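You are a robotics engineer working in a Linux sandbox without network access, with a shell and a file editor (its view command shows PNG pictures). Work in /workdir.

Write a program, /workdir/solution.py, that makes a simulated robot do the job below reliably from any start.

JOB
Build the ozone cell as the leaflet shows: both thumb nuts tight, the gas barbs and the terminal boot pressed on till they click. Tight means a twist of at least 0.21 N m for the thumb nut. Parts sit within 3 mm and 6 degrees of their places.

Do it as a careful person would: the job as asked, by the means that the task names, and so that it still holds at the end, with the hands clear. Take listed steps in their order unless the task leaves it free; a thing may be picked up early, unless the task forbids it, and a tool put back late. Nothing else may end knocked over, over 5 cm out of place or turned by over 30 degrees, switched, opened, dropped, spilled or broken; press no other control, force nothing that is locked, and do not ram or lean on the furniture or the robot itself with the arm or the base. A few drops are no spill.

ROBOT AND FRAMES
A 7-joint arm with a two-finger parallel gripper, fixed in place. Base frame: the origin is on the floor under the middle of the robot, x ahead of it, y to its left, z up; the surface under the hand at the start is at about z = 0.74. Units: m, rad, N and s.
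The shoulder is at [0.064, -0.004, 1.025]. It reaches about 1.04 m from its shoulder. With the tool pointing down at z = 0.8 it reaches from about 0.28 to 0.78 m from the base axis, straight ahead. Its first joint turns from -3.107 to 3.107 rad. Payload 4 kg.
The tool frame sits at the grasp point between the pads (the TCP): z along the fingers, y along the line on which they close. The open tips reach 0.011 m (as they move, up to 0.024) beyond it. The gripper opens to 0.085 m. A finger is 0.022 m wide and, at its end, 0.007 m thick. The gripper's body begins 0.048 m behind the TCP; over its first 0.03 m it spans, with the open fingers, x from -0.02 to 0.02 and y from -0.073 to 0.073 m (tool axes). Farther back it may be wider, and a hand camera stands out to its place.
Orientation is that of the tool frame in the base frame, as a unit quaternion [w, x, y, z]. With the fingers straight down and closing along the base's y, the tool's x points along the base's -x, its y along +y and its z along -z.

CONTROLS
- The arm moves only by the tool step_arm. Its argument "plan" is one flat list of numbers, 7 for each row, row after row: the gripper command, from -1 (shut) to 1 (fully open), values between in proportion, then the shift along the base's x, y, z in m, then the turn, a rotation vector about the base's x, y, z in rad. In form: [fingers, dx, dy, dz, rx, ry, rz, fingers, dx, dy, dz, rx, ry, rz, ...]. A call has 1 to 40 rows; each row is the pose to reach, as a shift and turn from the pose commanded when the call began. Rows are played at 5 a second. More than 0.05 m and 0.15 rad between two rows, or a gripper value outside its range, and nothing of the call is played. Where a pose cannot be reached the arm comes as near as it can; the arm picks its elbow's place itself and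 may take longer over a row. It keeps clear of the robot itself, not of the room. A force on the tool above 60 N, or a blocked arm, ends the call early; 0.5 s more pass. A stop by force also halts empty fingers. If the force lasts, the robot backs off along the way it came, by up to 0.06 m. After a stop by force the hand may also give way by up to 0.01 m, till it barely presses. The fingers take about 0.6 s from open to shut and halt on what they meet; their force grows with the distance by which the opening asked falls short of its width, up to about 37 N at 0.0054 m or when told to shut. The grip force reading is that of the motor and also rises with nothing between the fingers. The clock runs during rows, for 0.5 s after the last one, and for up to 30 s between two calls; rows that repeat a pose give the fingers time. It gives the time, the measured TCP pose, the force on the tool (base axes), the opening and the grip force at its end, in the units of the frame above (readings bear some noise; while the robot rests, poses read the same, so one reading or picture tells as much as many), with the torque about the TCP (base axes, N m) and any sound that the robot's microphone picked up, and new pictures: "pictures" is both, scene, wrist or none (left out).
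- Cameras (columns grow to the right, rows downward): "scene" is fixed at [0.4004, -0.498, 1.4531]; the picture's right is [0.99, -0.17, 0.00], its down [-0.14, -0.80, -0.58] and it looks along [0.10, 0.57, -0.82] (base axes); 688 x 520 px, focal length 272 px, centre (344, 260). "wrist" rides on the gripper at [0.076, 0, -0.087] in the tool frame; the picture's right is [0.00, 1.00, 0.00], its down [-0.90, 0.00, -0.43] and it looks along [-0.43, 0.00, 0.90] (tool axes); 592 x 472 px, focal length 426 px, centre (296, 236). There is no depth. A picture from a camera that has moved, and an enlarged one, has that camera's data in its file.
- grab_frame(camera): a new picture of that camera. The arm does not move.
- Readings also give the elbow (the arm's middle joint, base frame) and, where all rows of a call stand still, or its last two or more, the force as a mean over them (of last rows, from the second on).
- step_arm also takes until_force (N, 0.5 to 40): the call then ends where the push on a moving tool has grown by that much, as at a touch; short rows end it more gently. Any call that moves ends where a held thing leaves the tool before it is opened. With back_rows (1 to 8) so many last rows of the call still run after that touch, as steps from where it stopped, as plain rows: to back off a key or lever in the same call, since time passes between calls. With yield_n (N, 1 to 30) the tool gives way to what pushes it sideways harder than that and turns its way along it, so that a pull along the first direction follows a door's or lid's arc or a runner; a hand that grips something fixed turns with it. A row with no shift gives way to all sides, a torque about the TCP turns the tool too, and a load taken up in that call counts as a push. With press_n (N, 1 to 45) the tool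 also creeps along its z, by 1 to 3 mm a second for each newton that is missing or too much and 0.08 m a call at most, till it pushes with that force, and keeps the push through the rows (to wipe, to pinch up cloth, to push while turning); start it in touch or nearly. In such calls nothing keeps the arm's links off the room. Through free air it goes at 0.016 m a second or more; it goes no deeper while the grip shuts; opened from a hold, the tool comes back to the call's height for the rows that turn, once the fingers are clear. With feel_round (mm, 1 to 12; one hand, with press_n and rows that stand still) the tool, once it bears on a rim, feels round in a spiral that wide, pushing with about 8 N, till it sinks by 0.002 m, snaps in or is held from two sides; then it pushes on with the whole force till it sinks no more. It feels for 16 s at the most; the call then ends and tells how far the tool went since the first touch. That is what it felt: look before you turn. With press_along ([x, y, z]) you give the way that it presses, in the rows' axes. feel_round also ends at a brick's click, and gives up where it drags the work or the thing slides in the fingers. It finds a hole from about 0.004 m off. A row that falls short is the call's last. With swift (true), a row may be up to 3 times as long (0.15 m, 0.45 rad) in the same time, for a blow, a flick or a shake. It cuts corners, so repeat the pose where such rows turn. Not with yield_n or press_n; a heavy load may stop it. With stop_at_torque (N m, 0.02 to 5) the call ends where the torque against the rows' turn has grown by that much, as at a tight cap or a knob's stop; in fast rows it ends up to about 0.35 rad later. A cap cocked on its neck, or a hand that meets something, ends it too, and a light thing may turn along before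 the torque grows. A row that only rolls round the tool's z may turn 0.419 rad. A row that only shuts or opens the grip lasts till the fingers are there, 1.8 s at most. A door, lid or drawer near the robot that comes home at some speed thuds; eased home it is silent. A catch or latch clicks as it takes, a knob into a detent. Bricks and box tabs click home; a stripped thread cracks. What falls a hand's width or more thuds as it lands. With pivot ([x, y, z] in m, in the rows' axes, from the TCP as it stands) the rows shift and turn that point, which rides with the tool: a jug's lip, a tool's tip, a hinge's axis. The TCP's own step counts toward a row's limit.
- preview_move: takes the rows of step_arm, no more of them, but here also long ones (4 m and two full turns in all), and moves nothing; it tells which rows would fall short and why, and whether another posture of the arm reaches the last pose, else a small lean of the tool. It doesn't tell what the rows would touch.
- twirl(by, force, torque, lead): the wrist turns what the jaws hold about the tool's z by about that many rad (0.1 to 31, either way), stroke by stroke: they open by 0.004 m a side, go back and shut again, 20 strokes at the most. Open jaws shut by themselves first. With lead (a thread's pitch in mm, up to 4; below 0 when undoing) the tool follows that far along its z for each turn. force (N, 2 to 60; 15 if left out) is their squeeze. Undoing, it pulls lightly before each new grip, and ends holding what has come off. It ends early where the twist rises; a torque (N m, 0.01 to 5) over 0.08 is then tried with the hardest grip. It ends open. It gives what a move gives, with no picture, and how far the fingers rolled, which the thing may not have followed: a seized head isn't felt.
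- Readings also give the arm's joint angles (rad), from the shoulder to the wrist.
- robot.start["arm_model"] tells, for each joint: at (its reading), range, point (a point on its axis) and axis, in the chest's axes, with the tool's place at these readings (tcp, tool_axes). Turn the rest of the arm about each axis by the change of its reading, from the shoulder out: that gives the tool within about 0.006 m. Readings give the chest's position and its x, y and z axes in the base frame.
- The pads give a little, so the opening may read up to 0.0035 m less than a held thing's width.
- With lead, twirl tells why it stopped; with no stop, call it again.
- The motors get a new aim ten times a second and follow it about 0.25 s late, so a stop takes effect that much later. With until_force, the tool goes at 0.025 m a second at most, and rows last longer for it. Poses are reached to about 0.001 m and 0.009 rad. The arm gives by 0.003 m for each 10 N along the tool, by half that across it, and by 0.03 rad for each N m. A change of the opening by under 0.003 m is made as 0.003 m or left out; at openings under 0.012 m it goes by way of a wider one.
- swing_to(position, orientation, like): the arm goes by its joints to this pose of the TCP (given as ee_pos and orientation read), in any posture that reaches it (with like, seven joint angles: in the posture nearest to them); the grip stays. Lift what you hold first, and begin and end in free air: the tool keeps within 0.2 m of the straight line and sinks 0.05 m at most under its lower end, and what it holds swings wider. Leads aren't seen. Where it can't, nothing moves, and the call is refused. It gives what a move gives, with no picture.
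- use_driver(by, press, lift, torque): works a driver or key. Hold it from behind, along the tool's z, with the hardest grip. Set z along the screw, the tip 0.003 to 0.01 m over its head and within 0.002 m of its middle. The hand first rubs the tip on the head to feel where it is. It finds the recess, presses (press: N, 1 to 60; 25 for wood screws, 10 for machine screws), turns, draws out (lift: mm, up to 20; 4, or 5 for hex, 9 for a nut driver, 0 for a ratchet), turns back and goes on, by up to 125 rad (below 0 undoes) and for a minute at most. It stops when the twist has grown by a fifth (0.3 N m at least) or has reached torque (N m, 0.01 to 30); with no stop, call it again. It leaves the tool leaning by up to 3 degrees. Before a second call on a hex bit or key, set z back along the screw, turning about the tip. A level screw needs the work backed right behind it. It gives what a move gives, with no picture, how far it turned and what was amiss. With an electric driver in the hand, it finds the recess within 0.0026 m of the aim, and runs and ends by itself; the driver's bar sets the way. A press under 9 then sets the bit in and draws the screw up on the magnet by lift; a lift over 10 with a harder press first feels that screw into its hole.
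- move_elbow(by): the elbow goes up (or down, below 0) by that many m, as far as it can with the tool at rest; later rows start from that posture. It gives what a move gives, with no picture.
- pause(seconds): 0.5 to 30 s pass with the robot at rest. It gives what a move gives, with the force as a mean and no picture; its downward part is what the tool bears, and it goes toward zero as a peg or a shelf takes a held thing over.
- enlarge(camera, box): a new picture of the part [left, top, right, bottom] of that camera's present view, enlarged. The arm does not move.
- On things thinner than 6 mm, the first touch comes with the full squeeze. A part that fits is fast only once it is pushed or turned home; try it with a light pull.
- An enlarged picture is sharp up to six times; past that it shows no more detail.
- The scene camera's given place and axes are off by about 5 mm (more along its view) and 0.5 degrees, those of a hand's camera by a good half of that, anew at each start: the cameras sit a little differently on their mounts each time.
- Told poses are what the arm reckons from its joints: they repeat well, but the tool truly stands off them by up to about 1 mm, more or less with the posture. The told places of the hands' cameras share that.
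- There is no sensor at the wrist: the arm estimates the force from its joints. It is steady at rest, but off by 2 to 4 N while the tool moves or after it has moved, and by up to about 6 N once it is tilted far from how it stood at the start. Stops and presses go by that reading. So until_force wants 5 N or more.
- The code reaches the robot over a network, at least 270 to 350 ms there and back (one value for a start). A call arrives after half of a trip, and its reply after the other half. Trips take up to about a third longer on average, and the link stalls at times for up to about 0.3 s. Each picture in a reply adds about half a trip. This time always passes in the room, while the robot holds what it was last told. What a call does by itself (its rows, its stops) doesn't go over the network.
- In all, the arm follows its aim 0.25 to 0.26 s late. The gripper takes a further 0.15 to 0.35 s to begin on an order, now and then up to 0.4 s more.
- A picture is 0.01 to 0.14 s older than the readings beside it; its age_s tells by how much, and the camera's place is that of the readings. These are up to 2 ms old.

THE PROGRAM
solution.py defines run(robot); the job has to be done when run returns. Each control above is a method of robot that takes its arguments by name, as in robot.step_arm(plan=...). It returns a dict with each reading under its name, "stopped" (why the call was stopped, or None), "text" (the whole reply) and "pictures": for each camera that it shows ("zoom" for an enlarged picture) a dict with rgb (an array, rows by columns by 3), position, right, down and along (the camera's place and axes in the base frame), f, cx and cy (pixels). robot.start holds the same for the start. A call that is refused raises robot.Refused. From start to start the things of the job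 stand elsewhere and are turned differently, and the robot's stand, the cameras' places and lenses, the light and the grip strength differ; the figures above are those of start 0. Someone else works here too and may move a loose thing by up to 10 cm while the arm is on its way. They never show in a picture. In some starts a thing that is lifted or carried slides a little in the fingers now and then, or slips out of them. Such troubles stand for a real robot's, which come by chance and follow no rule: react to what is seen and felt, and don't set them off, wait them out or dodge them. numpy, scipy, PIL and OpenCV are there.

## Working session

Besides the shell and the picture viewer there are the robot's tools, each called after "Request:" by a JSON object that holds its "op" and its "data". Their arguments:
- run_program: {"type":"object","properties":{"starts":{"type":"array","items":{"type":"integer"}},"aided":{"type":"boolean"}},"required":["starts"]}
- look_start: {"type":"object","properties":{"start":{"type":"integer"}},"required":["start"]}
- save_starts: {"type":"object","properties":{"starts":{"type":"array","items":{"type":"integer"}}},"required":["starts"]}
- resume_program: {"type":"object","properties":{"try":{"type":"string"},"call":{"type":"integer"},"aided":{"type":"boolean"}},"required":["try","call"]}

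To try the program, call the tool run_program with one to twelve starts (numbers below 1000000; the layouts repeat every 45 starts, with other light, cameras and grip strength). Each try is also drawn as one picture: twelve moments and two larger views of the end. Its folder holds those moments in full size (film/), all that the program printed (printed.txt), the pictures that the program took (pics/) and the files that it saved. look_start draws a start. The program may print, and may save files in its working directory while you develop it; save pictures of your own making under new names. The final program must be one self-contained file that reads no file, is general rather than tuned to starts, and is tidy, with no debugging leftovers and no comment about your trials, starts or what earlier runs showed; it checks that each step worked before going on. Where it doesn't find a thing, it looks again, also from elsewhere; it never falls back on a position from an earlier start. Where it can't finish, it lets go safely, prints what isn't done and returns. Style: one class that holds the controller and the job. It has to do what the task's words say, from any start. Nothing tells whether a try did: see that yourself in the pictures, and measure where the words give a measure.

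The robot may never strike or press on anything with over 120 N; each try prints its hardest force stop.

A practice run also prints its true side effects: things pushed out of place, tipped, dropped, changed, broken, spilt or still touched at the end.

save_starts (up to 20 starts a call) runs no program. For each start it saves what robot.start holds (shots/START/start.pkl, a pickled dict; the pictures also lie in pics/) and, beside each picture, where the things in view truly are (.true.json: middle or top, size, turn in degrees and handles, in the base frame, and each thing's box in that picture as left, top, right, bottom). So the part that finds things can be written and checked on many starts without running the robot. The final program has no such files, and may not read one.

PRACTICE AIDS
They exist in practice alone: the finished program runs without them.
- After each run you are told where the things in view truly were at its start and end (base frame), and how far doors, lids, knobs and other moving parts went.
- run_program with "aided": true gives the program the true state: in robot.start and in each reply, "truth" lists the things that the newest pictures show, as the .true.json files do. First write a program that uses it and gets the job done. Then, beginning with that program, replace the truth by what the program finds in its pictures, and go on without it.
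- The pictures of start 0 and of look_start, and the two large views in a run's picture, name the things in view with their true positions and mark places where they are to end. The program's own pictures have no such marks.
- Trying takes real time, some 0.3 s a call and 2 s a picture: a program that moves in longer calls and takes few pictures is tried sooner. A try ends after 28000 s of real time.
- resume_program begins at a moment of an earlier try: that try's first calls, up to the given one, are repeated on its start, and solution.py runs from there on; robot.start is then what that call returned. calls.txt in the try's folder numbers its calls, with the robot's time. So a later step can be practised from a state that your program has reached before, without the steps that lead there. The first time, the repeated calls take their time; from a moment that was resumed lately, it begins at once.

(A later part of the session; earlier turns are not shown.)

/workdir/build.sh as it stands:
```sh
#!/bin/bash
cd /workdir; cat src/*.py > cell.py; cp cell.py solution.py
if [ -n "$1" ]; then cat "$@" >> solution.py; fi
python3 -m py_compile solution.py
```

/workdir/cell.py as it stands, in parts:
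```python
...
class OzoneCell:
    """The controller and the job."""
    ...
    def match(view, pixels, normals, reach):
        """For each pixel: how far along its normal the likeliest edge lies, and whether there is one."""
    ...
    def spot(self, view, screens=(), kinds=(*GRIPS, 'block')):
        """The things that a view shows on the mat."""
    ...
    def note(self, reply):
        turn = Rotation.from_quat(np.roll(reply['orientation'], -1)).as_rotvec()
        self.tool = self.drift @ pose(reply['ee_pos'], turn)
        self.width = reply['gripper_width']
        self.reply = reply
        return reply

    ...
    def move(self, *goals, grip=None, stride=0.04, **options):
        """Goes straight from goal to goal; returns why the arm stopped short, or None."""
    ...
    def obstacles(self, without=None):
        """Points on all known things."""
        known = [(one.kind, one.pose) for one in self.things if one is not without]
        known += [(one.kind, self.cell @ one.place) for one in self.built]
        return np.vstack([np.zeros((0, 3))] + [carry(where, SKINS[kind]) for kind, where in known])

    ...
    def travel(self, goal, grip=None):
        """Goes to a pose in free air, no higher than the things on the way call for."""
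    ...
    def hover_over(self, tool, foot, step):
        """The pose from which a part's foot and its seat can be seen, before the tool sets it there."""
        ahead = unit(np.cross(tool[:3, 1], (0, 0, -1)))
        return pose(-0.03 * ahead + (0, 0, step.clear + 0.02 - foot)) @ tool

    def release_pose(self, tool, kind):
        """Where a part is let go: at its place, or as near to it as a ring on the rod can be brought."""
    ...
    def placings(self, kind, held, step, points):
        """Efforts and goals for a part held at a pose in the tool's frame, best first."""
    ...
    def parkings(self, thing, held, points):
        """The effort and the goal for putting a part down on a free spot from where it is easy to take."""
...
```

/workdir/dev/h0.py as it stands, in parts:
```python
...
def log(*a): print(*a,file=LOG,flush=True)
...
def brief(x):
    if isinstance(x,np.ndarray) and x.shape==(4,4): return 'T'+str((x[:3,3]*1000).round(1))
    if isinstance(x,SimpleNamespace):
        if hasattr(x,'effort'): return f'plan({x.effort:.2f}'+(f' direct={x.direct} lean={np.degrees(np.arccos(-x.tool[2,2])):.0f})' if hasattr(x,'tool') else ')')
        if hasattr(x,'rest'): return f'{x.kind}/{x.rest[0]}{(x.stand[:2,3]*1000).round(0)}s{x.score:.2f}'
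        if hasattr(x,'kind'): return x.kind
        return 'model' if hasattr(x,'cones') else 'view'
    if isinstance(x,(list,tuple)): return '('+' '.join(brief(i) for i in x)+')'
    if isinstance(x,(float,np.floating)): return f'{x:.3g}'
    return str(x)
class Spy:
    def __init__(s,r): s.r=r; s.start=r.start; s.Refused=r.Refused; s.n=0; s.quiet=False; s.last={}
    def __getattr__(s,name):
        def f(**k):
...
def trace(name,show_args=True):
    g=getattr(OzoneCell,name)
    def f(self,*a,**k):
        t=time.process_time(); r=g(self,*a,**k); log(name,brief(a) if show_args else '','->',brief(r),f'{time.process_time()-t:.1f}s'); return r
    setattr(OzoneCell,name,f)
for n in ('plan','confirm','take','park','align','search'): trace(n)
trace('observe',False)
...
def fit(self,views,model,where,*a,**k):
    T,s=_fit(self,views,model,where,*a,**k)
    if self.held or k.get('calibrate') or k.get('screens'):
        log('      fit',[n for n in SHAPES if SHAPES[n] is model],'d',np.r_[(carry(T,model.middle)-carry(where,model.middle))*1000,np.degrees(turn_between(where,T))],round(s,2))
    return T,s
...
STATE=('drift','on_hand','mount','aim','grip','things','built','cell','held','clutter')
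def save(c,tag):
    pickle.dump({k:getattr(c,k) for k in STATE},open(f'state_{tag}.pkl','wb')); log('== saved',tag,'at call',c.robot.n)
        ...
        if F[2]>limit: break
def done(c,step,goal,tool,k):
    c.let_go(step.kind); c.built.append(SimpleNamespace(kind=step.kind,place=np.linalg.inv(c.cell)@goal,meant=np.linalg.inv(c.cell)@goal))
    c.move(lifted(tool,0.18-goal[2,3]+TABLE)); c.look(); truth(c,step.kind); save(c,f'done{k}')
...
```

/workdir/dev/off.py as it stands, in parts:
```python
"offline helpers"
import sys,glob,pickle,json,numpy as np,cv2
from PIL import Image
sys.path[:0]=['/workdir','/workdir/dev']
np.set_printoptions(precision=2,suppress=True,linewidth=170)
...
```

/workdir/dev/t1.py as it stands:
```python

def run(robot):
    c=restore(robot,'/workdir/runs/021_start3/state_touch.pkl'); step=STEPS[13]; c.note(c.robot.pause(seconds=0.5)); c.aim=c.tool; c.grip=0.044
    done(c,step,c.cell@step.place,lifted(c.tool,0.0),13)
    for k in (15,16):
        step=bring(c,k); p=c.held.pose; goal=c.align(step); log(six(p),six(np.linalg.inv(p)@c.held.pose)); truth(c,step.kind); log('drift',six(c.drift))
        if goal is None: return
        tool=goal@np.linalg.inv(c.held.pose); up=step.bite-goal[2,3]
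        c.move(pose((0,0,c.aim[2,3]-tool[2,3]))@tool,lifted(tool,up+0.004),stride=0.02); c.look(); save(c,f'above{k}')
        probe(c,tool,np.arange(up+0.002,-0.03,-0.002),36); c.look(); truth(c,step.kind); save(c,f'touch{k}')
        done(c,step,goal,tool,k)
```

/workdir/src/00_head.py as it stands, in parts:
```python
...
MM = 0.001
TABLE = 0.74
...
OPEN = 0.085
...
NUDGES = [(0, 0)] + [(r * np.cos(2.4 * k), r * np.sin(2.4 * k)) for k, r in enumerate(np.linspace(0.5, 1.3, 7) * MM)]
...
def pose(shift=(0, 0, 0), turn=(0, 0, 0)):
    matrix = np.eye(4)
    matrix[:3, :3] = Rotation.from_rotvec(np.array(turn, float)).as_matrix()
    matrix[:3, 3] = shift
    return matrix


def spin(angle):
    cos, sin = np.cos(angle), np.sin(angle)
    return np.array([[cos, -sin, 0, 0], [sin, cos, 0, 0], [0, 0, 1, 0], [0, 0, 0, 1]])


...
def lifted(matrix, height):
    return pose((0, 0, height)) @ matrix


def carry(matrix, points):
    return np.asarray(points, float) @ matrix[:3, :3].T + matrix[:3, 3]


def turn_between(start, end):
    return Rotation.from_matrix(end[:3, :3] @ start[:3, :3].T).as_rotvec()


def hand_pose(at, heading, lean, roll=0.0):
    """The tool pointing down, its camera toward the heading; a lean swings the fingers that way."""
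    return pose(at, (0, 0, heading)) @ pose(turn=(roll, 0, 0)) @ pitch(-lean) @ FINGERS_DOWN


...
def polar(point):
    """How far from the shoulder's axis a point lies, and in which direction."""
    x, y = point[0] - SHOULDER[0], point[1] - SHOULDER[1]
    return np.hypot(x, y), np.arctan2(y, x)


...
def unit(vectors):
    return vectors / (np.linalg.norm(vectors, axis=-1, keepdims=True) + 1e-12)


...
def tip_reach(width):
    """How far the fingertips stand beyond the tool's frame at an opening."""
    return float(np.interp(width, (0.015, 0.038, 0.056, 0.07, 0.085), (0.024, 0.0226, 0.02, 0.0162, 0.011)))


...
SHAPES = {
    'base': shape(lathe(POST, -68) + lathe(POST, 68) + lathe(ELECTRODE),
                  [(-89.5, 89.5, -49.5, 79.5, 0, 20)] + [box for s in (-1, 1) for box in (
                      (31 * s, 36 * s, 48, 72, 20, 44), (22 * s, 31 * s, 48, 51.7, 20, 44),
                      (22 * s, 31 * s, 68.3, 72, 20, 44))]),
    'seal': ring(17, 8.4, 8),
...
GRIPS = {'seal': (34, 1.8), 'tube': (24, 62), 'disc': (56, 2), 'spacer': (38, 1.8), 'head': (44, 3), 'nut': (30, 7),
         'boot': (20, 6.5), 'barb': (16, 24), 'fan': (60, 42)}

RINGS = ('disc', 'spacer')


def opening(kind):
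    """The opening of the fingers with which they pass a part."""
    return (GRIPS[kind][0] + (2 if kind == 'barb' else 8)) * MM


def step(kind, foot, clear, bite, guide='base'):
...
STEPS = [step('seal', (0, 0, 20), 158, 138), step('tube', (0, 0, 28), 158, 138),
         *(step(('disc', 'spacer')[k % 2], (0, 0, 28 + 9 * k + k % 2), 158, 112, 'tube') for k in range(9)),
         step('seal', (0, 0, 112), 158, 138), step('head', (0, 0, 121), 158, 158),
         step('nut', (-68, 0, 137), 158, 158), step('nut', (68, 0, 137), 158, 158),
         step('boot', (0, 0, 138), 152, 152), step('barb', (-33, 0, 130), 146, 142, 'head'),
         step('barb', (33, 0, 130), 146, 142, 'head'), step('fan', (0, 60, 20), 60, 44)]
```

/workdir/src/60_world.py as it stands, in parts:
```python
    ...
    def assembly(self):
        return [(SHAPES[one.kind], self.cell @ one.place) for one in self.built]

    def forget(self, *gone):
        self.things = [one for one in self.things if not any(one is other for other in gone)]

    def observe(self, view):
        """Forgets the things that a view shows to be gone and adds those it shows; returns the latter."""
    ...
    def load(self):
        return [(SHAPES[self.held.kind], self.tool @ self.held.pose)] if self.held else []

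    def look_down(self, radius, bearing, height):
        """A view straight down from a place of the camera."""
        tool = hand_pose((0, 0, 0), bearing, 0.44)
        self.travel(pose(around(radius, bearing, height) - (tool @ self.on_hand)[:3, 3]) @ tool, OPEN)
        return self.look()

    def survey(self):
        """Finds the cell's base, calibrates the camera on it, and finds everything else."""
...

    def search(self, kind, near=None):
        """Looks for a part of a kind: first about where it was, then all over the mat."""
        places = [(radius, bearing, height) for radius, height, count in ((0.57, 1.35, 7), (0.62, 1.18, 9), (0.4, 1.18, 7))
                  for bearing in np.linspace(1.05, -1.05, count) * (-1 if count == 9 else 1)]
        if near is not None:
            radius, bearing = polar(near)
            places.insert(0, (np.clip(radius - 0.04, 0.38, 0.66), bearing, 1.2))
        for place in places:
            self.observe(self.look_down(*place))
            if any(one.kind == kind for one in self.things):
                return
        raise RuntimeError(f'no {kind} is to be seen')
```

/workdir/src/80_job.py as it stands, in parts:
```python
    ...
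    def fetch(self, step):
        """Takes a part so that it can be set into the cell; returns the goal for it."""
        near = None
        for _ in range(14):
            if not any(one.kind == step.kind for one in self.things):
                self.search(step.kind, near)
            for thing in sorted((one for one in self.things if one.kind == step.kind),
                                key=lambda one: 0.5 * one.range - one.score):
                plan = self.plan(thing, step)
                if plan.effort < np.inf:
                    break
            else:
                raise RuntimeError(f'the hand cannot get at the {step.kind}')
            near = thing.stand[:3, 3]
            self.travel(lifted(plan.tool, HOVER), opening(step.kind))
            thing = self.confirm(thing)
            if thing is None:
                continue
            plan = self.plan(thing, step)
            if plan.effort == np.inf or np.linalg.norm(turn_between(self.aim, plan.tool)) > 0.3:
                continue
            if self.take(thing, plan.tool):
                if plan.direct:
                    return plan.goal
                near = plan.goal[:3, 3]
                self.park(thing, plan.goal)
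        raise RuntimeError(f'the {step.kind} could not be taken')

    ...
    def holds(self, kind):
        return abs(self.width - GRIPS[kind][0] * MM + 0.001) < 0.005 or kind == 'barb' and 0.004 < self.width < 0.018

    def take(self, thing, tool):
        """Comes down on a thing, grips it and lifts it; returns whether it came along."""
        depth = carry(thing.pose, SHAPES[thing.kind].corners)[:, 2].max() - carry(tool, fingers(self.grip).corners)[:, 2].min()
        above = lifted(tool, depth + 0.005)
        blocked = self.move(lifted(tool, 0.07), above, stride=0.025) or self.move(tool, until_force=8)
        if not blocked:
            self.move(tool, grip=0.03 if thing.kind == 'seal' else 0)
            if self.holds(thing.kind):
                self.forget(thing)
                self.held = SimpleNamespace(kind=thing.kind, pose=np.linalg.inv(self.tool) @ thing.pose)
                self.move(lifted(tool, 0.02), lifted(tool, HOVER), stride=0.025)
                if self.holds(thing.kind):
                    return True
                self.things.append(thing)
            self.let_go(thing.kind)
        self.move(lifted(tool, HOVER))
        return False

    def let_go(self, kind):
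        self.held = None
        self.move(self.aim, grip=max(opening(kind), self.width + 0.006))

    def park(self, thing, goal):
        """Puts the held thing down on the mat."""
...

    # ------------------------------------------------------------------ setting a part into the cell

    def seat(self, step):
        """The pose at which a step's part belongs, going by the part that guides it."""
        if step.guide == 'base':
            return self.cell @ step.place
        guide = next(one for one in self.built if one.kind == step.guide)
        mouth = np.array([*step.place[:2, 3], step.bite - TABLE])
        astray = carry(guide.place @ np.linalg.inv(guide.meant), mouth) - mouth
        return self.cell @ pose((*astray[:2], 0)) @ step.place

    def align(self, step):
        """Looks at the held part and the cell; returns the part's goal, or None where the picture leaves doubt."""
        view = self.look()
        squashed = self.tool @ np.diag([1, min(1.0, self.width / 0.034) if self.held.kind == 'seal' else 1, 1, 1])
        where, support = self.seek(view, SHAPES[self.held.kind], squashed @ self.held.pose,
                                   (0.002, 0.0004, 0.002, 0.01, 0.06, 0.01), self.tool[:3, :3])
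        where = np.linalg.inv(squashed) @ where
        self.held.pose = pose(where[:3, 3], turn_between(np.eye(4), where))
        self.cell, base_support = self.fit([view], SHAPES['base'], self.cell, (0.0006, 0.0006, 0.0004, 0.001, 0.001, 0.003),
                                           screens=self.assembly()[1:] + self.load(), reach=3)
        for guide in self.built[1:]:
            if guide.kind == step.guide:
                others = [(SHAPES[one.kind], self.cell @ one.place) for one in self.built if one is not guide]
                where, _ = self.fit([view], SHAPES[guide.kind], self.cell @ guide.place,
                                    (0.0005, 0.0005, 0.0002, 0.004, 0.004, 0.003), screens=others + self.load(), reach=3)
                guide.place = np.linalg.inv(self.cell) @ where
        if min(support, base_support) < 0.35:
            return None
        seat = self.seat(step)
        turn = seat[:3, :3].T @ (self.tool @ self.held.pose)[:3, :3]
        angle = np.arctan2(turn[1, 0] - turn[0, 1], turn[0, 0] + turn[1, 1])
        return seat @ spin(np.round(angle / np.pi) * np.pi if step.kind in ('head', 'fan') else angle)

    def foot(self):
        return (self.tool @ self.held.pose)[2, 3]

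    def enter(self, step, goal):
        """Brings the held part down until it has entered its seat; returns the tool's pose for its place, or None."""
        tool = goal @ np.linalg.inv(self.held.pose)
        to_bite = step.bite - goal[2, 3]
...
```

View /tmp/a.png

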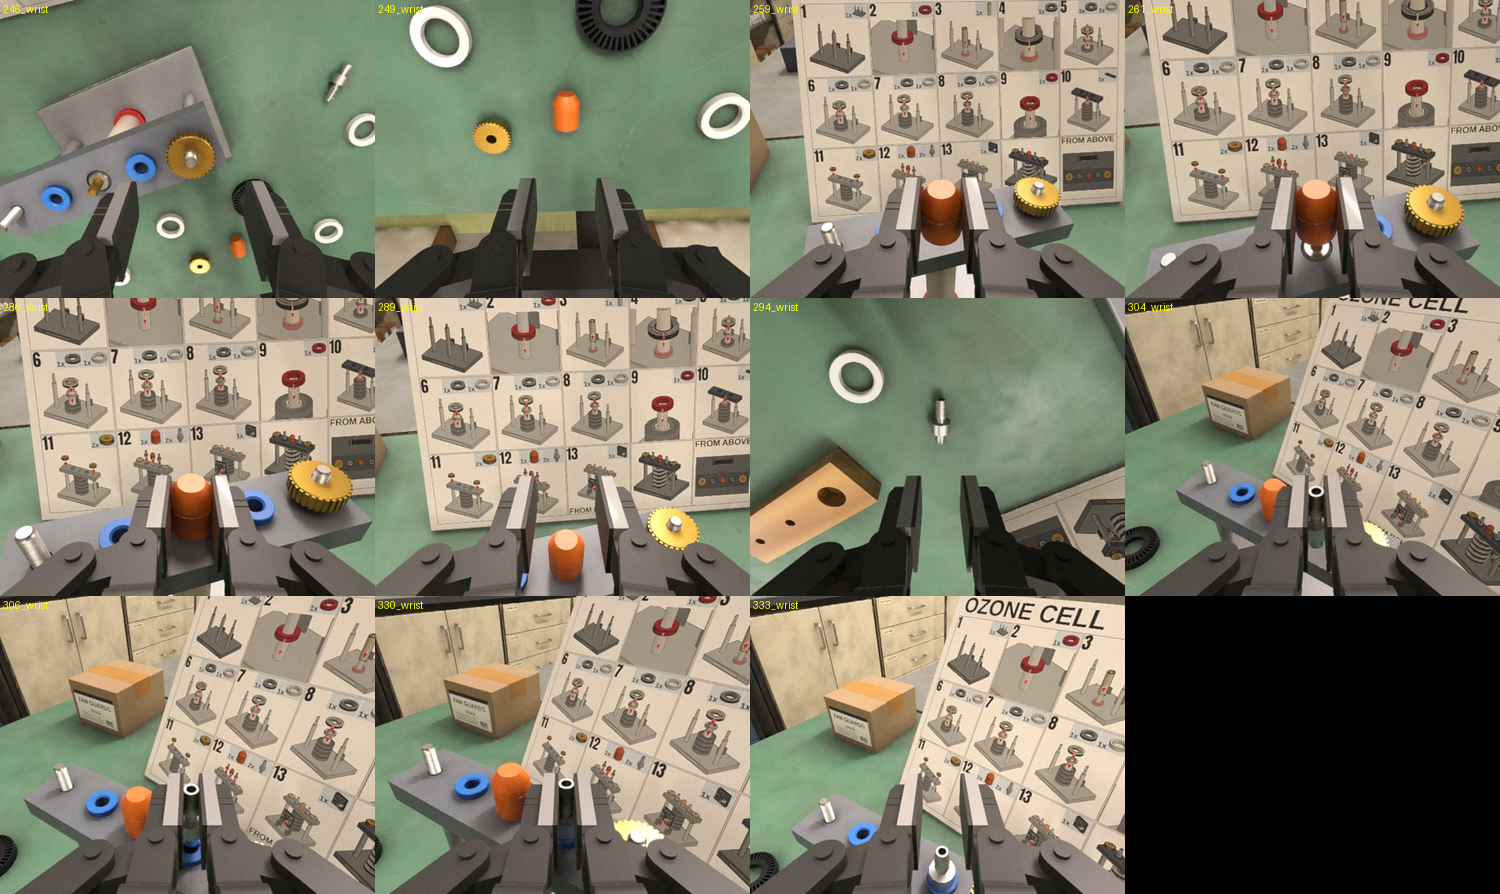

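```bash
cd /workdir
python3 - <<'E'
def sub(f,a,b):
    s=open(f).read(); assert a in s,(f,a); open(f,'w').write(s.replace(a,b))
s=open('src/80_job.py').read()
a=s.index("    # ------------------------------------------------------------------ setting a part into the cell")
open('src/80_job.py','w').write(s[:a].rstrip()+'\n')
sub('src/80_job.py',"""            if thing is None:
                continue
""","""            if thing is None:
                self.search(step.kind, near)
                continue
""")
sub('src/80_job.py',"""            if not any(one.kind == step.kind for one in self.things):
                self.search(step.kind, near)
            for thing in sorted((one for one in self.things if one.kind == step.kind),
                                key=lambda one: 0.5 * one.range - one.score):
""","""            if not self.known(step.kind):
                self.search(step.kind, near)
            for thing in sorted(self.known(step.kind), key=lambda one: 0.5 * one.range - one.score):
""")
sub('src/80_job.py',"""        return abs(self.width - GRIPS[kind][0] * MM + 0.001) < 0.005 or kind == 'barb' and 0.004 < self.width < 0.018
""","""        least = {'seal': 0.02, 'barb': 0.004}.get(kind, GRIPS[kind][0] * MM - 0.006)
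        return least < self.width < GRIPS[kind][0] * MM + 0.004 and self.reply['grip_force'] > 1.5
""")
sub('src/80_job.py',"self.held = SimpleNamespace(kind=thing.kind, pose=np.linalg.inv(self.tool) @ thing.pose)","self.held = SimpleNamespace(kind=thing.kind, pose=np.linalg.inv(self.tool) @ thing.pose, thing=thing)")
sub('src/60_world.py',"""    def forget(self, *gone):""","""    def known(self, kind):
        return [one for one in self.things if one.kind == kind]

    def forget(self, *gone):""")
sub('src/60_world.py',"@ tool, OPEN)\n        return self.look()","@ tool,\n                    None if self.held else OPEN)\n        return self.look()")
s=open('src/60_world.py').read()
a=s.index("    def search(")
open('src/60_world.py','w').write(s[:a]+'''    def search(self, kind, near=None):
        """Looks for one more part of a kind about a place and the cell and, where none is known, all over the mat."""
        count = len(self.known(kind))
        places = [(np.clip(polar(point)[0] - 0.02, 0.38, 0.66), polar(point)[1], 1.2)
                  for point in (near, self.cell[:3, 3]) if point is not None]
        for radius, height, views in () if count else ((0.57, 1.35, 7), (0.62, 1.18, 9), (0.4, 1.18, 7)):
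            places += [(radius, bearing, height) for bearing in np.linspace(1.05, -1.05, views) * (-1) ** (views == 9)]
        for place in places:
            self.observe(self.look_down(*place))
            if len(self.known(kind)) > count:
                return
        if not count:
            raise RuntimeError(f'no {kind} is to be seen')

    def find_cell(self):
        """Finds the cell's base again, in case it has been moved."""
        radius, bearing = polar(self.cell[:3, 3])
        for aside in (0, 0.25, -0.25):
            view = self.look_down(np.clip(radius + 0.03, 0.42, 0.62), bearing + aside, 1.3)
            starts = [one.pose for one in self.spot(view, self.load(), ('base',))] + [self.cell]
            screens = self.load()
            fits = [self.seek(view, SHAPES['base'], start, (0.006, 0.006, 0, 0, 0, 0.06), screens=screens) for start in starts]
            where, support = max(fits, key=lambda fit: fit[1])
            if support > 0.45:
                self.cell = where
                self.observe(view)
                return
        raise RuntimeError('the base of the cell is not to be seen')
''')
sub('src/00_head.py',"step('head', (0, 0, 121), 158, 158)","step('head', (0, 0, 121), 158, 144.5)")
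sub('src/00_head.py',"""RINGS = ('disc', 'spacer')
""","""RINGS = ('disc', 'spacer')
CLICKING = ('boot', 'barb')

# The hardest push that a part gets, and the opening with which the fingertips can press on its top.
PUSHES = {'seal': 30, 'tube': 22, 'disc': 8, 'spacer': 8, 'head': 12, 'nut': 5, 'boot': 46, 'barb': 50, 'fan': 15}
TAMPING = {'seal': 20, 'disc': 30, 'head': 22, 'boot': 0, 'barb': 0, 'fan': 0}
THREAD_PITCH, NUT_TORQUE = 1.25, 0.3
""")
open('src/85_set.py','w').write('''
    # ------------------------------------------------------------------ setting a part into the cell

    def seat(self, step):
        """The pose at which a step's part belongs, going by the part that guides it."""
        if step.guide == 'base':
            return self.cell @ step.place
        guide = next(one for one in self.built if one.kind == step.guide)
        mouth = np.array([*step.place[:2, 3], step.bite - TABLE])
        astray = carry(guide.place @ np.linalg.inv(guide.meant), mouth) - mouth
        return self.cell @ pose((*astray[:2], 0)) @ step.place

    def see_held(self, view):
        """Corrects the held part's pose in the hand; returns whether the view leaves no doubt about it."""
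        model, axes = SHAPES[self.held.kind], self.tool[:3, :3]
        squashed = self.tool @ np.diag([1, min(1.0, self.width / 0.034) if self.held.kind == 'seal' else 1, 1, 1])
        expected = squashed @ self.held.pose
        where, support = self.fit([view], model, expected, (0.0003, 0.0004, 0.0002, 0.003, 0.004, 0.004), axes, reach=5)
        slid, better = self.seek(view, model, expected, (0.003, 0.0004, 0.003, 0.01, 0.12, 0.01), axes)
        where = np.linalg.inv(squashed) @ (slid if better > support + 0.15 else where)
        if max(support, better) > 0.35:
            self.held.pose = pose(where[:3, 3], turn_between(np.eye(4), where))
        return max(support, better) > 0.35

    def see_cell(self, view, step):
        """Corrects the poses of the base and of a step's guide; returns whether the base is about where it was."""
        where, support = self.fit([view], SHAPES['base'], self.cell, (0.0006, 0.0006, 0.0004, 0.001, 0.001, 0.003),
                                  screens=self.assembly()[1:] + self.load(), reach=3)
        if support < 0.45:
            return False
        self.cell = where
        for guide in self.built[1:]:
            if guide.kind == step.guide:
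                others = [(SHAPES[one.kind], self.cell @ one.place) for one in self.built if one is not guide]
                where, _ = self.fit([view], SHAPES[guide.kind], self.cell @ guide.place,
                                    (0.0005, 0.0005, 0.0002, 0.004, 0.004, 0.003), screens=others + self.load(), reach=3)
                guide.place = np.linalg.inv(self.cell) @ where
        return True

    def aligned(self, step):
        """The held part's goal, turned as little as may be from how it hangs now."""
        seat = self.seat(step)
        turn = seat[:3, :3].T @ (self.tool @ self.held.pose)[:3, :3]
        angle = np.arctan2(turn[1, 0] - turn[0, 1], turn[0, 0] + turn[1, 1])
        return seat @ spin(np.round(angle / np.pi) * np.pi if step.kind in ('head', 'fan') else angle)

    def foot(self):
        return (self.tool @ self.held.pose)[2, 3]

    def insert(self, step, goal):
        """Carries the held part to the cell and enters it; returns its goal, or None once the hand is empty again."""
        for attempt in range(5):
            hover = self.hover_over(goal @ np.linalg.inv(self.held.pose), goal[2, 3], step)
            self.travel(hover)
            if not self.holds(step.kind):
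                break
            view = self.look()
            if not self.see_held(view):
                break
            if not self.see_cell(view, step):
                self.find_cell()
            elif np.linalg.norm(turn_between(self.tool @ self.held.pose, self.aligned(step))) < 0.1:
                goal = self.enter(step, self.aligned(step), NUDGES if attempt else NUDGES[:4])
                if goal is not None:
                    return goal
                self.move(lifted(self.aim, hover[2, 3] - self.aim[2, 3]))
            effort, goal = self.placings(step.kind, self.held.pose, step, self.obstacles())
            if effort == np.inf:
                break
        self.put_away()
        return None

    def put_away(self):
        """Puts the held part down to take it anew, or looks for it where it has slipped out."""
        kind, near = self.held.kind, self.tool[:3, 3]
        if self.holds(kind):
            effort, goal = self.parkings(self.held.thing, self.held.pose, self.obstacles())
            if effort == np.inf:
                raise RuntimeError(f'there is no room to put the {kind} down')
            self.park(self.held.thing, goal)
        else:
            self.let_go(kind)
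            self.search(kind, near)

    def enter(self, step, goal, nudges):
        """Brings the held part down until it has entered its seat; returns the goal that let it in, or None."""
        tool = goal @ np.linalg.inv(self.held.pose)
        to_bite = step.bite - goal[2, 3]
        self.move(lifted(tool, self.aim[2, 3] - tool[2, 3]), lifted(tool, step.clear + 0.006 - goal[2, 3]), stride=0.02)
        tight = step.kind == 'seal'
        if tight and self.holds(step.kind) and not self.move(lifted(tool, to_bite + 0.003), until_force=5):
            self.move(self.aim, grip=0)
        for x, y in nudges:
            tried = pose((x, y, 0)) @ tool
            if x or y:
                self.move(lifted(tried, self.tool[2, 3] + 0.003 - tool[2, 3]))
            if not self.holds(step.kind):
                break
            self.move(lifted(tried, to_bite - (0.03 if tight else 0.008)), until_force=PUSHES['seal'] if tight else 5)
            if self.foot() < step.bite - (0.006 if tight else 0.004):
                return pose((x, y, 0)) @ goal
        return None

    def push(self, tool, force):
        """Pushes down to a pose till something clicks or bears a force, then eases off; returns whether it clicked."""
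        idle = self.reply['ft_force'][2] if self.tool[2, 3] < self.aim[2, 3] + 0.003 else 0.0
        self.move(tool, until_force=min(force, 40))
        for _ in range(20):
            clicked = any(sound in str(self.reply.get('heard')) for sound in ('snap', 'click'))
            if clicked or self.reply['ft_force'][2] - idle > force - 2 or self.tool[2, 3] < tool[2, 3] - 0.004:
                break
            self.move(lifted(self.aim, -0.004))
        self.move(lifted(self.aim, self.tool[2, 3] - self.aim[2, 3]))
        return clicked

    def rise(self, step, goal):
        """How far above its goal a new picture shows a part to sit; None where it doesn't show it there."""
        view, screens = self.look(), self.assembly()
        fits = [self.fit([view], SHAPES[step.kind], lifted(goal, height), (0.0004, 0.0004, 0.002, 0.01, 0.01, 0.004),
                         screens=screens, reach=3) for height in np.arange(0, step.clear - goal[2, 3], 0.004)]
        where, support = max(fits, key=lambda fit: fit[1])
        return where[2, 3] - goal[2, 3] if support > 0.4 else None

    def tighten(self, goal):
        """Screws a nut that sits on its stud down until it is tight."""
        grip = goal[:3, 3] + (0, 0, GRIPS['nut'][1] * MM + tip_reach(0.03) + self.foot() - goal[2, 3])
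        turns = (self.foot() - goal[2, 3]) / (THREAD_PITCH * MM)
        self.let_go('nut')
        self.move(hand_pose(grip, np.arctan2(self.tool[1, 0], self.tool[0, 0]), 0))
        left = 2 * np.pi * (turns + 2)
        while left > 0:
            self.note(self.robot.twirl(by=float(np.clip(left, 2, 31)), lead=THREAD_PITCH, torque=NUT_TORQUE))
            self.aim, self.grip = self.tool, max(self.width, opening('nut'))
            left -= max(1.0, self.reply['fingers rolled'])
            if 'twist' in str(self.reply['stopped']):
                return True
        return False

    def install(self, step):
        """Sets a step's part into the cell and makes sure that it is home."""
        for _ in range(8):
            goal = self.insert(step, self.fetch(step))
            if goal is not None:
                break
        else:
            raise RuntimeError(f'the {step.kind} does not go into its place')
        tool = goal @ np.linalg.inv(self.held.pose)
        if step.kind in RINGS:
            done = not self.move(self.release_pose(tool, step.kind), until_force=PUSHES[step.kind])
        elif step.kind == 'nut':
            self.move(tool, until_force=PUSHES['nut'])
            done = self.tighten(goal)
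        else:
            clicked = self.push(tool, PUSHES[step.kind])
            done = clicked if step.kind in CLICKING else self.foot() < goal[2, 3] + 0.0025
        if self.held:
            self.let_go(step.kind)
        above = lifted(self.aim, self.hover_over(tool, goal[2, 3], step)[2, 3] + 0.01 - self.aim[2, 3])
        self.move(above, pose(-0.03 * unit(np.cross(above[:3, 1], (0, 0, -1)))) @ above)
        rise = self.rise(step, goal)
        place = np.linalg.inv(self.cell) @ goal
        self.built.append(SimpleNamespace(kind=step.kind, place=place, meant=place))
        return done

    def work(self):
        self.survey()
        for step in STEPS:
            self.install(step)
        self.move(lifted(self.aim, 0.1))
''')
s=open('dev/h0.py').read()
s=s.replace("for n in ('plan','confirm','take','park','align','search'): trace(n)","for n in ('plan','confirm','take','park','search','see_held','see_cell','enter','insert','push','rise','tighten','install','find_cell','put_away'): trace(n)")
s=s.replace("    if self.held or k.get('calibrate') or k.get('screens'):","    import sys\n    who=sys._getframe(1).f_code.co_name\n    if who in ('see_held','see_cell','calibrate'):")
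s=s[:s.index("def done(")]
s+='''_seek=OzoneCell.seek
def seek(self,view,model,where,*a,**k):
    T,s=_seek(self,view,model,where,*a,**k); log('      seek',[n for n in SHAPES if SHAPES[n] is model],'d',np.r_[self.tool[:3,:3].T@(carry(T,model.middle)-carry(where,model.middle))*1000,np.degrees(self.tool[:3,:3].T@turn_between(where,T))],round(s,2)); return T,s
OzoneCell.seek=seek
_look=OzoneCell.look
def look(self):
    v=_look(self); self.robot.states[self.robot.n]={k:pickle.dumps(getattr(self,k)) for k in STATE+('tool','width') if k!='clutter'}; return v
OzoneCell.look=look
_install=OzoneCell.install
def install(self,step):
    k=[i for i,s in enumerate(STEPS) if s is step][0]; log('==== step',k,step.kind); save(self,f'step{k}'); return _install(self,step)
OzoneCell.install=install
def guarded(c,f):
    import traceback
    try: f()
    except Exception as e: log(traceback.format_exc()); print('FAILED',repr(e))
    pickle.dump(c.robot.states,open('looks.pkl','wb'))
'''
s=s.replace("s.quiet=False;","s.quiet=False; s.states={};").replace("    if isinstance(x,(float,np.floating)): return f'{x:.3g}'","    if isinstance(x,(float,np.floating)): return f'{x:.3g}'").replace("    if isinstance(x,(list,tuple)):","    if isinstance(x,list) and x and isinstance(x[0],tuple): return f'[{len(x)}]'\n    if isinstance(x,(list,tuple)):")
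open('dev/h0.py','w').write(s)
open('dev/t1.py','w').write('''
def run(robot):
    c=OzoneCell(Spy(robot)); guarded(c,c.work)
''')
E
./build.sh dev/h0.py dev/t1.py; nproc
```

```text
2
```

Request:
{"op": "run_program", "data": {"starts": [0,1,3,4]}}

```text
start 0: the program ran to its end; ended at 1051 s after 384 calls; force stops 0; side effects: cell fan is still touched; picture: runs/023_start0/film.png
truly, at the start (base frame, m): cell base middle [0.624, -0.1, 0.819], turned -90.0 degrees; tube seal middle [0.398, 0.15, 0.744], turned 107.0 degrees; tube seal middle [0.336, 0.389, 0.744], turned -118.0 degrees; ceramic tube middle [0.685, -0.246, 0.782], turned 139.0 degrees; cooling disc middle [0.409, 0.392, 0.745], turned 178.0 degrees; cell spacer middle [0.479, 0.152, 0.744], turned 131.0 degrees; cooling disc middle [0.361, 0.298, 0.745], turned 86.0 degrees; cell spacer middle [0.323, -0.111, 0.744], turned -146.0 degrees; cooling disc middle [0.518, 0.298, 0.745], turned 129.0 degrees; cell spacer middle [0.653, 0.06, 0.744], turned -62.0 degrees; cooling disc middle [0.665, 0.356, 0.745], turned -86.0 degrees; cell spacer middle [0.525, 0.453, 0.744], turned -1.0 degrees; cooling disc middle [0.616, 0.216, 0.745], turned 106.0 degrees; cell head middle [0.509, -0.32, 0.75], turned -99.0 degrees; cell fan middle [0.487, -0.478, 0.77], turned -114.0 degrees; thumb nut middle [0.45, 0.061, 0.747], turned 22.0 degrees
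truly, at the end (base frame, m): cell base middle [0.622, 0.02, 0.819], turned -81.0 degrees; cooling disc middle [0.608, 0.017, 0.792], turned -174.0 degrees; cooling disc middle [0.606, 0.018, 0.774], turned 92.0 degrees; cooling disc middle [0.607, 0.017, 0.809], turned 142.0 degrees; cooling disc middle [0.607, 0.017, 0.827], turned -74.0 degrees; cooling disc middle [0.607, 0.017, 0.845], turned 117.0 degrees; cell head middle [0.607, 0.019, 0.872], turned -81.0 degrees; cell fan middle [0.581, -0.24, 1.162], turned -115.0 degrees; thumb nut middle [0.596, 0.085, 0.884], turned 107.0 degrees; gas barb middle [0.613, -0.014, 0.891], turned -163.0 degrees; thumb nut middle [0.618, -0.049, 0.884], turned 78.0 degrees; gas barb middle [0.602, 0.051, 0.891], turned 99.0 degrees; terminal boot middle [0.607, 0.018, 0.892], turned -156.0 degrees; drilled block middle [0.59, -0.32, 0.752], turned -90.0 degrees
FAILED RuntimeError('the base of the cell is not to be seen')

start 1: the program ran to its end; ended at 993 s after 347 calls; force stops 0; side effects: none; picture: runs/023_start1/film.png
truly, at the start (base frame, m): cell base middle [0.528, -0.104, 0.819], turned 174.0 degrees; tube seal middle [0.303, -0.129, 0.744], turned -39.0 degrees; tube seal middle [0.356, -0.051, 0.744], turned 24.0 degrees; ceramic tube middle [0.518, -0.242, 0.782], turned -163.0 degrees; cooling disc middle [0.318, 0.403, 0.745], turned 101.0 degrees; cell spacer middle [0.454, 0.418, 0.744], turned -102.0 degrees; cooling disc middle [0.351, 0.236, 0.745], turned -17.0 degrees; cell spacer middle [0.394, 0.113, 0.744], turned -101.0 degrees; cooling disc middle [0.721, 0.207, 0.745], turned 96.0 degrees; cell spacer middle [0.345, 0.038, 0.744], turned 20.0 degrees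; cooling disc middle [0.521, 0.068, 0.745], turned -34.0 degrees; cell spacer middle [0.602, 0.156, 0.744], turned -4.0 degrees; cooling disc middle [0.669, 0.392, 0.745], turned -105.0 degrees; cell head middle [0.525, -0.537, 0.75], turned -112.0 degrees; cell fan middle [0.406, -0.467, 0.77], turned -56.0 degrees; thumb nut middle [0.393, -0.145, 0.747], turned 38.0 degrees
truly, at the end (base frame, m): cell base middle [0.528, -0.104, 0.819], turned 174.0 degrees; cooling disc middle [0.53, -0.089, 0.809], turned 101.0 degrees; cooling disc middle [0.53, -0.089, 0.792], turned -15.0 degrees; cooling disc middle [0.529, -0.088, 0.827], turned 86.0 degrees; cooling disc middle [0.529, -0.089, 0.774], turned -44.0 degrees; cooling disc middle [0.529, -0.089, 0.845], turned -111.0 degrees; cell head middle [0.53, -0.089, 0.872], turned -6.0 degrees; cell fan middle [0.406, -0.467, 0.77], turned -56.0 degrees; thumb nut middle [0.462, -0.082, 0.884], turned -162.0 degrees; gas barb middle [0.624, -0.417, 0.748], turned -4.0 degrees; thumb nut middle [0.597, -0.096, 0.884], turned 19.0 degrees; gas barb middle [0.563, -0.092, 0.891], turned 82.0 degrees; terminal boot middle [0.53, -0.089, 0.892], turned 98.0 degrees; leaflet middle [0.823, -0.145, 0.873], turned -79.0 degrees; drilled block middle [0.588, -0.329, 0.752], turned -91.0 degrees
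FAILED RuntimeError('the hand cannot get at the barb')

start 3: the program ran to its end; ended at 1136 s after 461 calls; force stops 0; side effects: none; picture: runs/023_start3/film.png
truly, at the start (base frame, m): cell base middle [0.647, 0.175, 0.819], turned 96.0 degrees; tube seal middle [0.372, -0.039, 0.744], turned 41.0 degrees; tube seal middle [0.595, 0.023, 0.744], turned 33.0 degrees; ceramic tube middle [0.713, -0.084, 0.782], turned -25.0 degrees; cooling disc middle [0.364, 0.438, 0.745], turned -2.0 degrees; cell spacer middle [0.433, -0.026, 0.744], turned 176.0 degrees; cooling disc middle [0.516, 0.065, 0.745], turned 48.0 degrees; cell spacer middle [0.577, -0.075, 0.744], turned 92.0 degrees; cooling disc middle [0.598, 0.365, 0.745], turned -37.0 degrees; cell spacer middle [0.429, 0.291, 0.744], turned 30.0 degrees; cooling disc middle [0.486, 0.478, 0.745], turned -139.0 degrees; cell spacer middle [0.5, 0.183, 0.744], turned -24.0 degrees; cooling disc middle [0.61, 0.525, 0.745], turned 98.0 degrees; cell head middle [0.528, -0.202, 0.75], turned -68.0 degrees; cell fan middle [0.583, -0.364, 0.77], turned -114.0 degrees; thumb nut middle [0.424, 0.162, 0.747], turned -32.0 degrees
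truly, at the end (base frame, m): cell base middle [0.647, 0.175, 0.819], turned 96.0 degrees; cooling disc middle [0.662, 0.177, 0.774], turned -3.0 degrees; cooling disc middle [0.661, 0.177, 0.792], turned 44.0 degrees; cooling disc middle [0.662, 0.177, 0.809], turned -38.0 degrees; cooling disc middle [0.662, 0.177, 0.827], turned -150.0 degrees; cooling disc middle [0.662, 0.177, 0.845], turned 104.0 degrees; cell head middle [0.662, 0.177, 0.872], turned 96.0 degrees; cell fan middle [0.603, 0.171, 0.791], turned -84.0 degrees; thumb nut middle [0.669, 0.109, 0.884], turned -131.0 degrees; gas barb middle [0.666, 0.144, 0.891], turned -144.0 degrees; thumb nut middle [0.655, 0.245, 0.888], turned -104.0 degrees; gas barb middle [0.658, 0.21, 0.891], turned 164.0 degrees; terminal boot middle [0.662, 0.177, 0.892], turned 171.0 degrees; leaflet middle [0.88, 0.107, 0.873], turned -94.0 degrees

start 4: the program ran to its end; ended at 171 s after 86 calls; force stops 0; side effects: none; picture: runs/023_start4/film.png
truly, at the start (base frame, m): cell base middle [0.635, -0.1, 0.819], turned -90.0 degrees; tube seal middle [0.751, -0.024, 0.744], turned -41.0 degrees; tube seal middle [0.745, -0.163, 0.744], turned 13.0 degrees; ceramic tube middle [0.88, -0.272, 0.782], turned 59.0 degrees; cooling disc middle [0.468, 0.025, 0.745], turned 131.0 degrees; cell spacer middle [0.526, -0.068, 0.744], turned -124.0 degrees; cooling disc middle [0.553, 0.235, 0.745], turned 162.0 degrees; cell spacer middle [0.666, 0.042, 0.744], turned -149.0 degrees; cooling disc middle [0.432, 0.182, 0.745], turned 24.0 degrees; cell spacer middle [0.43, -0.224, 0.744], turned 22.0 degrees; cooling disc middle [0.661, 0.124, 0.745], turned 37.0 degrees; cell spacer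 middle [0.743, 0.098, 0.744], turned -18.0 degrees; cooling disc middle [0.692, 0.307, 0.745], turned -106.0 degrees; cell head middle [0.545, -0.344, 0.75], turned -77.0 degrees; cell fan middle [0.446, -0.41, 0.77], turned -80.0 degrees; thumb nut middle [0.421, -0.061, 0.747], turned -67.0 degrees
truly, at the end (base frame, m): cell base middle [0.62, -0.102, 0.819], turned -91.0 degrees; tube seal middle [0.701, -0.166, 0.744], turned 1.0 degrees; ceramic tube middle [0.88, -0.272, 0.782], turned 59.0 degrees; cooling disc middle [0.468, 0.025, 0.745], turned 131.0 degrees; cell spacer middle [0.526, -0.068, 0.744], turned -124.0 degrees; cooling disc middle [0.553, 0.235, 0.745], turned 162.0 degrees; cooling disc middle [0.432, 0.182, 0.745], turned 24.0 degrees; cell spacer middle [0.43, -0.224, 0.744], turned 22.0 degrees; cell head middle [0.545, -0.344, 0.75], turned -77.0 degrees; cell fan middle [0.446, -0.41, 0.77], turned -80.0 degrees; thumb nut middle [0.421, -0.061, 0.747], turned -67.0 degrees; gas barb middle [0.441, -0.312, 0.748], turned -79.0 degrees; thumb nut middle [0.621, -0.244, 0.747], turned -22.0 degrees; gas barb middle [0.507, -0.182, 0.748], turned 111.0 degrees; terminal boot middle [0.546, -0.568, 0.75], turned 59.0 degrees
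FAILED RuntimeError('no seal is to be seen')
```

```bash
cd /workdir; cat > dev/sum.py <<'E'
"sum.py run : one line per step"
import sys,glob,re
for d in sorted(glob.glob(f'/workdir/runs/{sys.argv[1]}*')):
    print('#####',d.split('/')[-1]); out=''
    for l in open(d+'/log.txt'):
        if l.startswith('==== step'): print(out); out=l[10:].strip()+':'
        elif m:=re.match(r"      fit \['(\w+)'\] d .* (\S+)$",l): out+=f' {m[1][:2]}{m[2][1:]}' if out else ''
        elif m:=re.match(r"      seek \['(\w+)'\] d (.*) (\S+)$",l): out+=f' S{m[3][1:]}'
        elif m:=re.match(r'plan .*lean=(\d+)',l): lean=('' if 'direct=True' in l else 'P')+m[1]
        elif l.startswith('take'): out+=f' L{lean}'+(' TAKEFAIL' if '-> False' in l else '')
        elif l.startswith('confirm') and '-> None' in l: out+=' UNCONF'
        elif l.startswith('enter') and '-> None' in l: out+=' NOENTER'
        elif l.startswith(('search','find_cell','put_away','park','scan','tamp')): out+=' '+l.split()[0].upper()
        elif l.startswith('rise'): x=l.split('-> ')[1].split()[0]; out+=' rise='+(x if x=='None' else f'{float(x)*1000:.1f}')
        elif l.startswith('install') and '-> False' in l: out+=' NOTDONE'
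        elif 'twirl' in l: out+=' tw'+re.search(r"rolled': (-?\d+)",l)[1]+('!' if 'twist' in l else '')
        elif 'REFUSED' in l: out+=' ref'
        elif "'until_force': 5}" in l or "'until_force': 30}" in l: out+=' .'
        if 'left the tool' in l: out+=' SLIP'
        elif 'stopped' in l and 'FORCE;' not in l and 'twirl' not in l: out+=' STOP['+l.split('stopped')[1][:50].strip()+']'
        if m:=re.search(r"'heard': '([^']*)'",l): out+=f' <{m[1]}>'
        if 'Error' in l and not l.startswith(' '): out+=' '+l.strip()
    print(out)
E
python3 dev/sum.py 023
```

```text
##### 023_start0

0 seal: SLIP L49 se.65 S.81 ba.69 . . . rise=-0.8
1 tube: L0 tu.9 S.91 ba.79 . rise=1.1
2 disc: L0 di.62 S.64 ba.77 tu.87 . rise=-0.5
3 spacer: L0 sp.58 S.66 ba.75 tu.93 . rise=0.5
4 disc: L0 di.68 S.69 ba.77 tu.86 . rise=-1.0
5 spacer: L0 sp.51 S.6 ba.76 tu.89 . rise=2.9
6 disc: L0 di.65 S.69 ba.75 tu.74 . rise=-0.5
7 spacer: L0 sp.58 S.67 ba.77 tu.88 . rise=1.6
8 disc: L0 di.65 S.68 ba.77 tu.72 . rise=-0.7
9 spacer: L0 sp.56 S.67 ba.76 tu.86 . rise=0.7
10 disc: L0 di.62 S.63 ba.76 tu.88 . rise=-0.6
11 seal: L0 se.65 S.71 ba.79 . . . rise=-0.1
12 head: L0 he.74 S.74 ba.72 . rise=0.2
13 nut: L0 nu.67 S.78 ba.81 . . tw15 tw15 tw5! rise=0.2
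14 nut: L0 nu.63 S.7 ba.81 . . tw15 tw15 tw5! rise=0.3
15 boot: L10 bo.47 S.76 ba.82 . <snap> rise=0.2
16 barb: L10 ba.7 S.73 ba.83 he.85 . <snap> rise=0.2
17 barb: L20 ref ref ba.49 S.62 ba.57 he.88 . <snap> rise=-0.4
18 fan: L10 fa.97 S.99 ba.08 S.29 S.17 S.26 RuntimeError: the base of the cell is not to be seen
##### 023_start1

0 seal: L49 se.76 S.85 ba.74 . . . rise=-0.3
1 tube: L10 tu.6 S.82 ba.72 . rise=4.1
2 disc: L0 di.36 S.72 ba.71 tu.88 . rise=-0.5
3 spacer: L0 sp.54 S.65 ba.72 tu.93 . rise=3.0
4 disc: L0 di.72 S.73 ba.72 tu.85 . rise=-0.8
5 spacer: L0 sp.62 S.66 ba.71 tu.93 . rise=2.5
6 disc: L0 di.73 S.73 ba.7 tu.76 . rise=-1.2
7 spacer: L10 sp.42 S.61 ba.73 tu.91 . rise=-1.8
8 disc: L0 di.69 S.58 ba.7 tu.71 . rise=-0.5
9 spacer: L0 sp.57 S.66 ba.69 tu.92 . rise=0.3
10 disc: L10 di.75 S.75 ba.69 tu.89 . rise=-1.2
11 seal: L0 se.67 S.71 ba.7 . . . rise=-0.4
12 head: L0 he.6 S.75 ba.76 . rise=0.4
13 nut: L0 nu.66 S.69 ba.7 . . tw16 tw15 tw5! rise=-1.3
14 nut: L0 nu.72 S.78 ba.71 . . tw16 tw12 tw8! rise=0.1
15 boot: L10 bo.42 S.77 ba.85 . <snap> rise=0.7
16 barb: L10 ba.73 S.74 ba.86 he.91 . <snap> rise=0.2
17 barb: UNCONF ref ref ref SEARCH RuntimeError: the hand cannot get at the barb
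##### 023_start3

0 seal: L49 se.73 S.83 ba.78 . . . rise=14.9 NOTDONE
1 tube: L0 tu.88 S.89 ba.75 . rise=1.1
2 disc: L0 di.59 S.62 ba.74 tu.84 . rise=-1.1
3 spacer: L0 sp.42 S.66 ba.71 tu.82 . rise=2.8
4 disc: L0 di.61 S.62 ba.73 tu.83 . rise=0.1
5 spacer: L0 sp.24 S.67 ba.71 tu.86 . rise=0.0
6 disc: L0 di.62 S.64 ba.74 tu.74 . rise=-0.3
7 spacer: L0 sp.44 S.65 ba.72 tu.85 . rise=2.4
8 disc: SLIP L0 TAKEFAIL L0 di.62 S.63 ba.74 tu.73 . rise=-1.2
9 spacer: L0 sp.47 S.65 ba.72 tu.85 . rise=-1.0
10 disc: L10 di.62 S.67 ba.75 tu.89 . rise=-1.4
11 seal: L0 se.47 S.76 ba.75 . . . rise=16.2 NOTDONE
12 head: L0 he.71 S.73 ba.62 . rise=-0.1
13 nut: L0 nu.66 S.73 ba.7 . . tw15 tw12 tw10! rise=0.3
14 nut: SLIP L0 TAKEFAIL L0 nu.67 S.7 ba.69 . . tw15 tw3 tw0 tw0 tw0 tw0 tw0 tw0 tw0 tw0 tw0 tw0 tw0 tw0 tw0 tw0 tw0 tw0 tw0 tw0 tw0 tw0 tw0 tw0 tw0 tw0 tw0 tw0 tw0 tw0 tw0 tw0 tw0 tw0 tw0 tw0 tw0 tw0 tw0 tw0 tw0 tw0 tw0 tw0 tw0 tw0 tw0 tw0 tw0 tw0 tw0 tw0 tw0 rise=4.2 NOTDONE
15 boot: L10 bo.4 S.75 ba.34 S.52 FIND_CELL ref bo.72 S.72 ba.88 . <snap> rise=0.2
16 barb: L10 ba.65 S.67 ba.82 he.76 . . . <snap> rise=0.2
17 barb: L10 ba.57 S.61 ba.92 he.92 . <snap> rise=-0.5
18 fan: L20 fa.78 S.98 ba.71 . rise=0.4
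##### 023_start4

0 seal: UNCONF SEARCH UNCONF RuntimeError: no seal is to be seen
```

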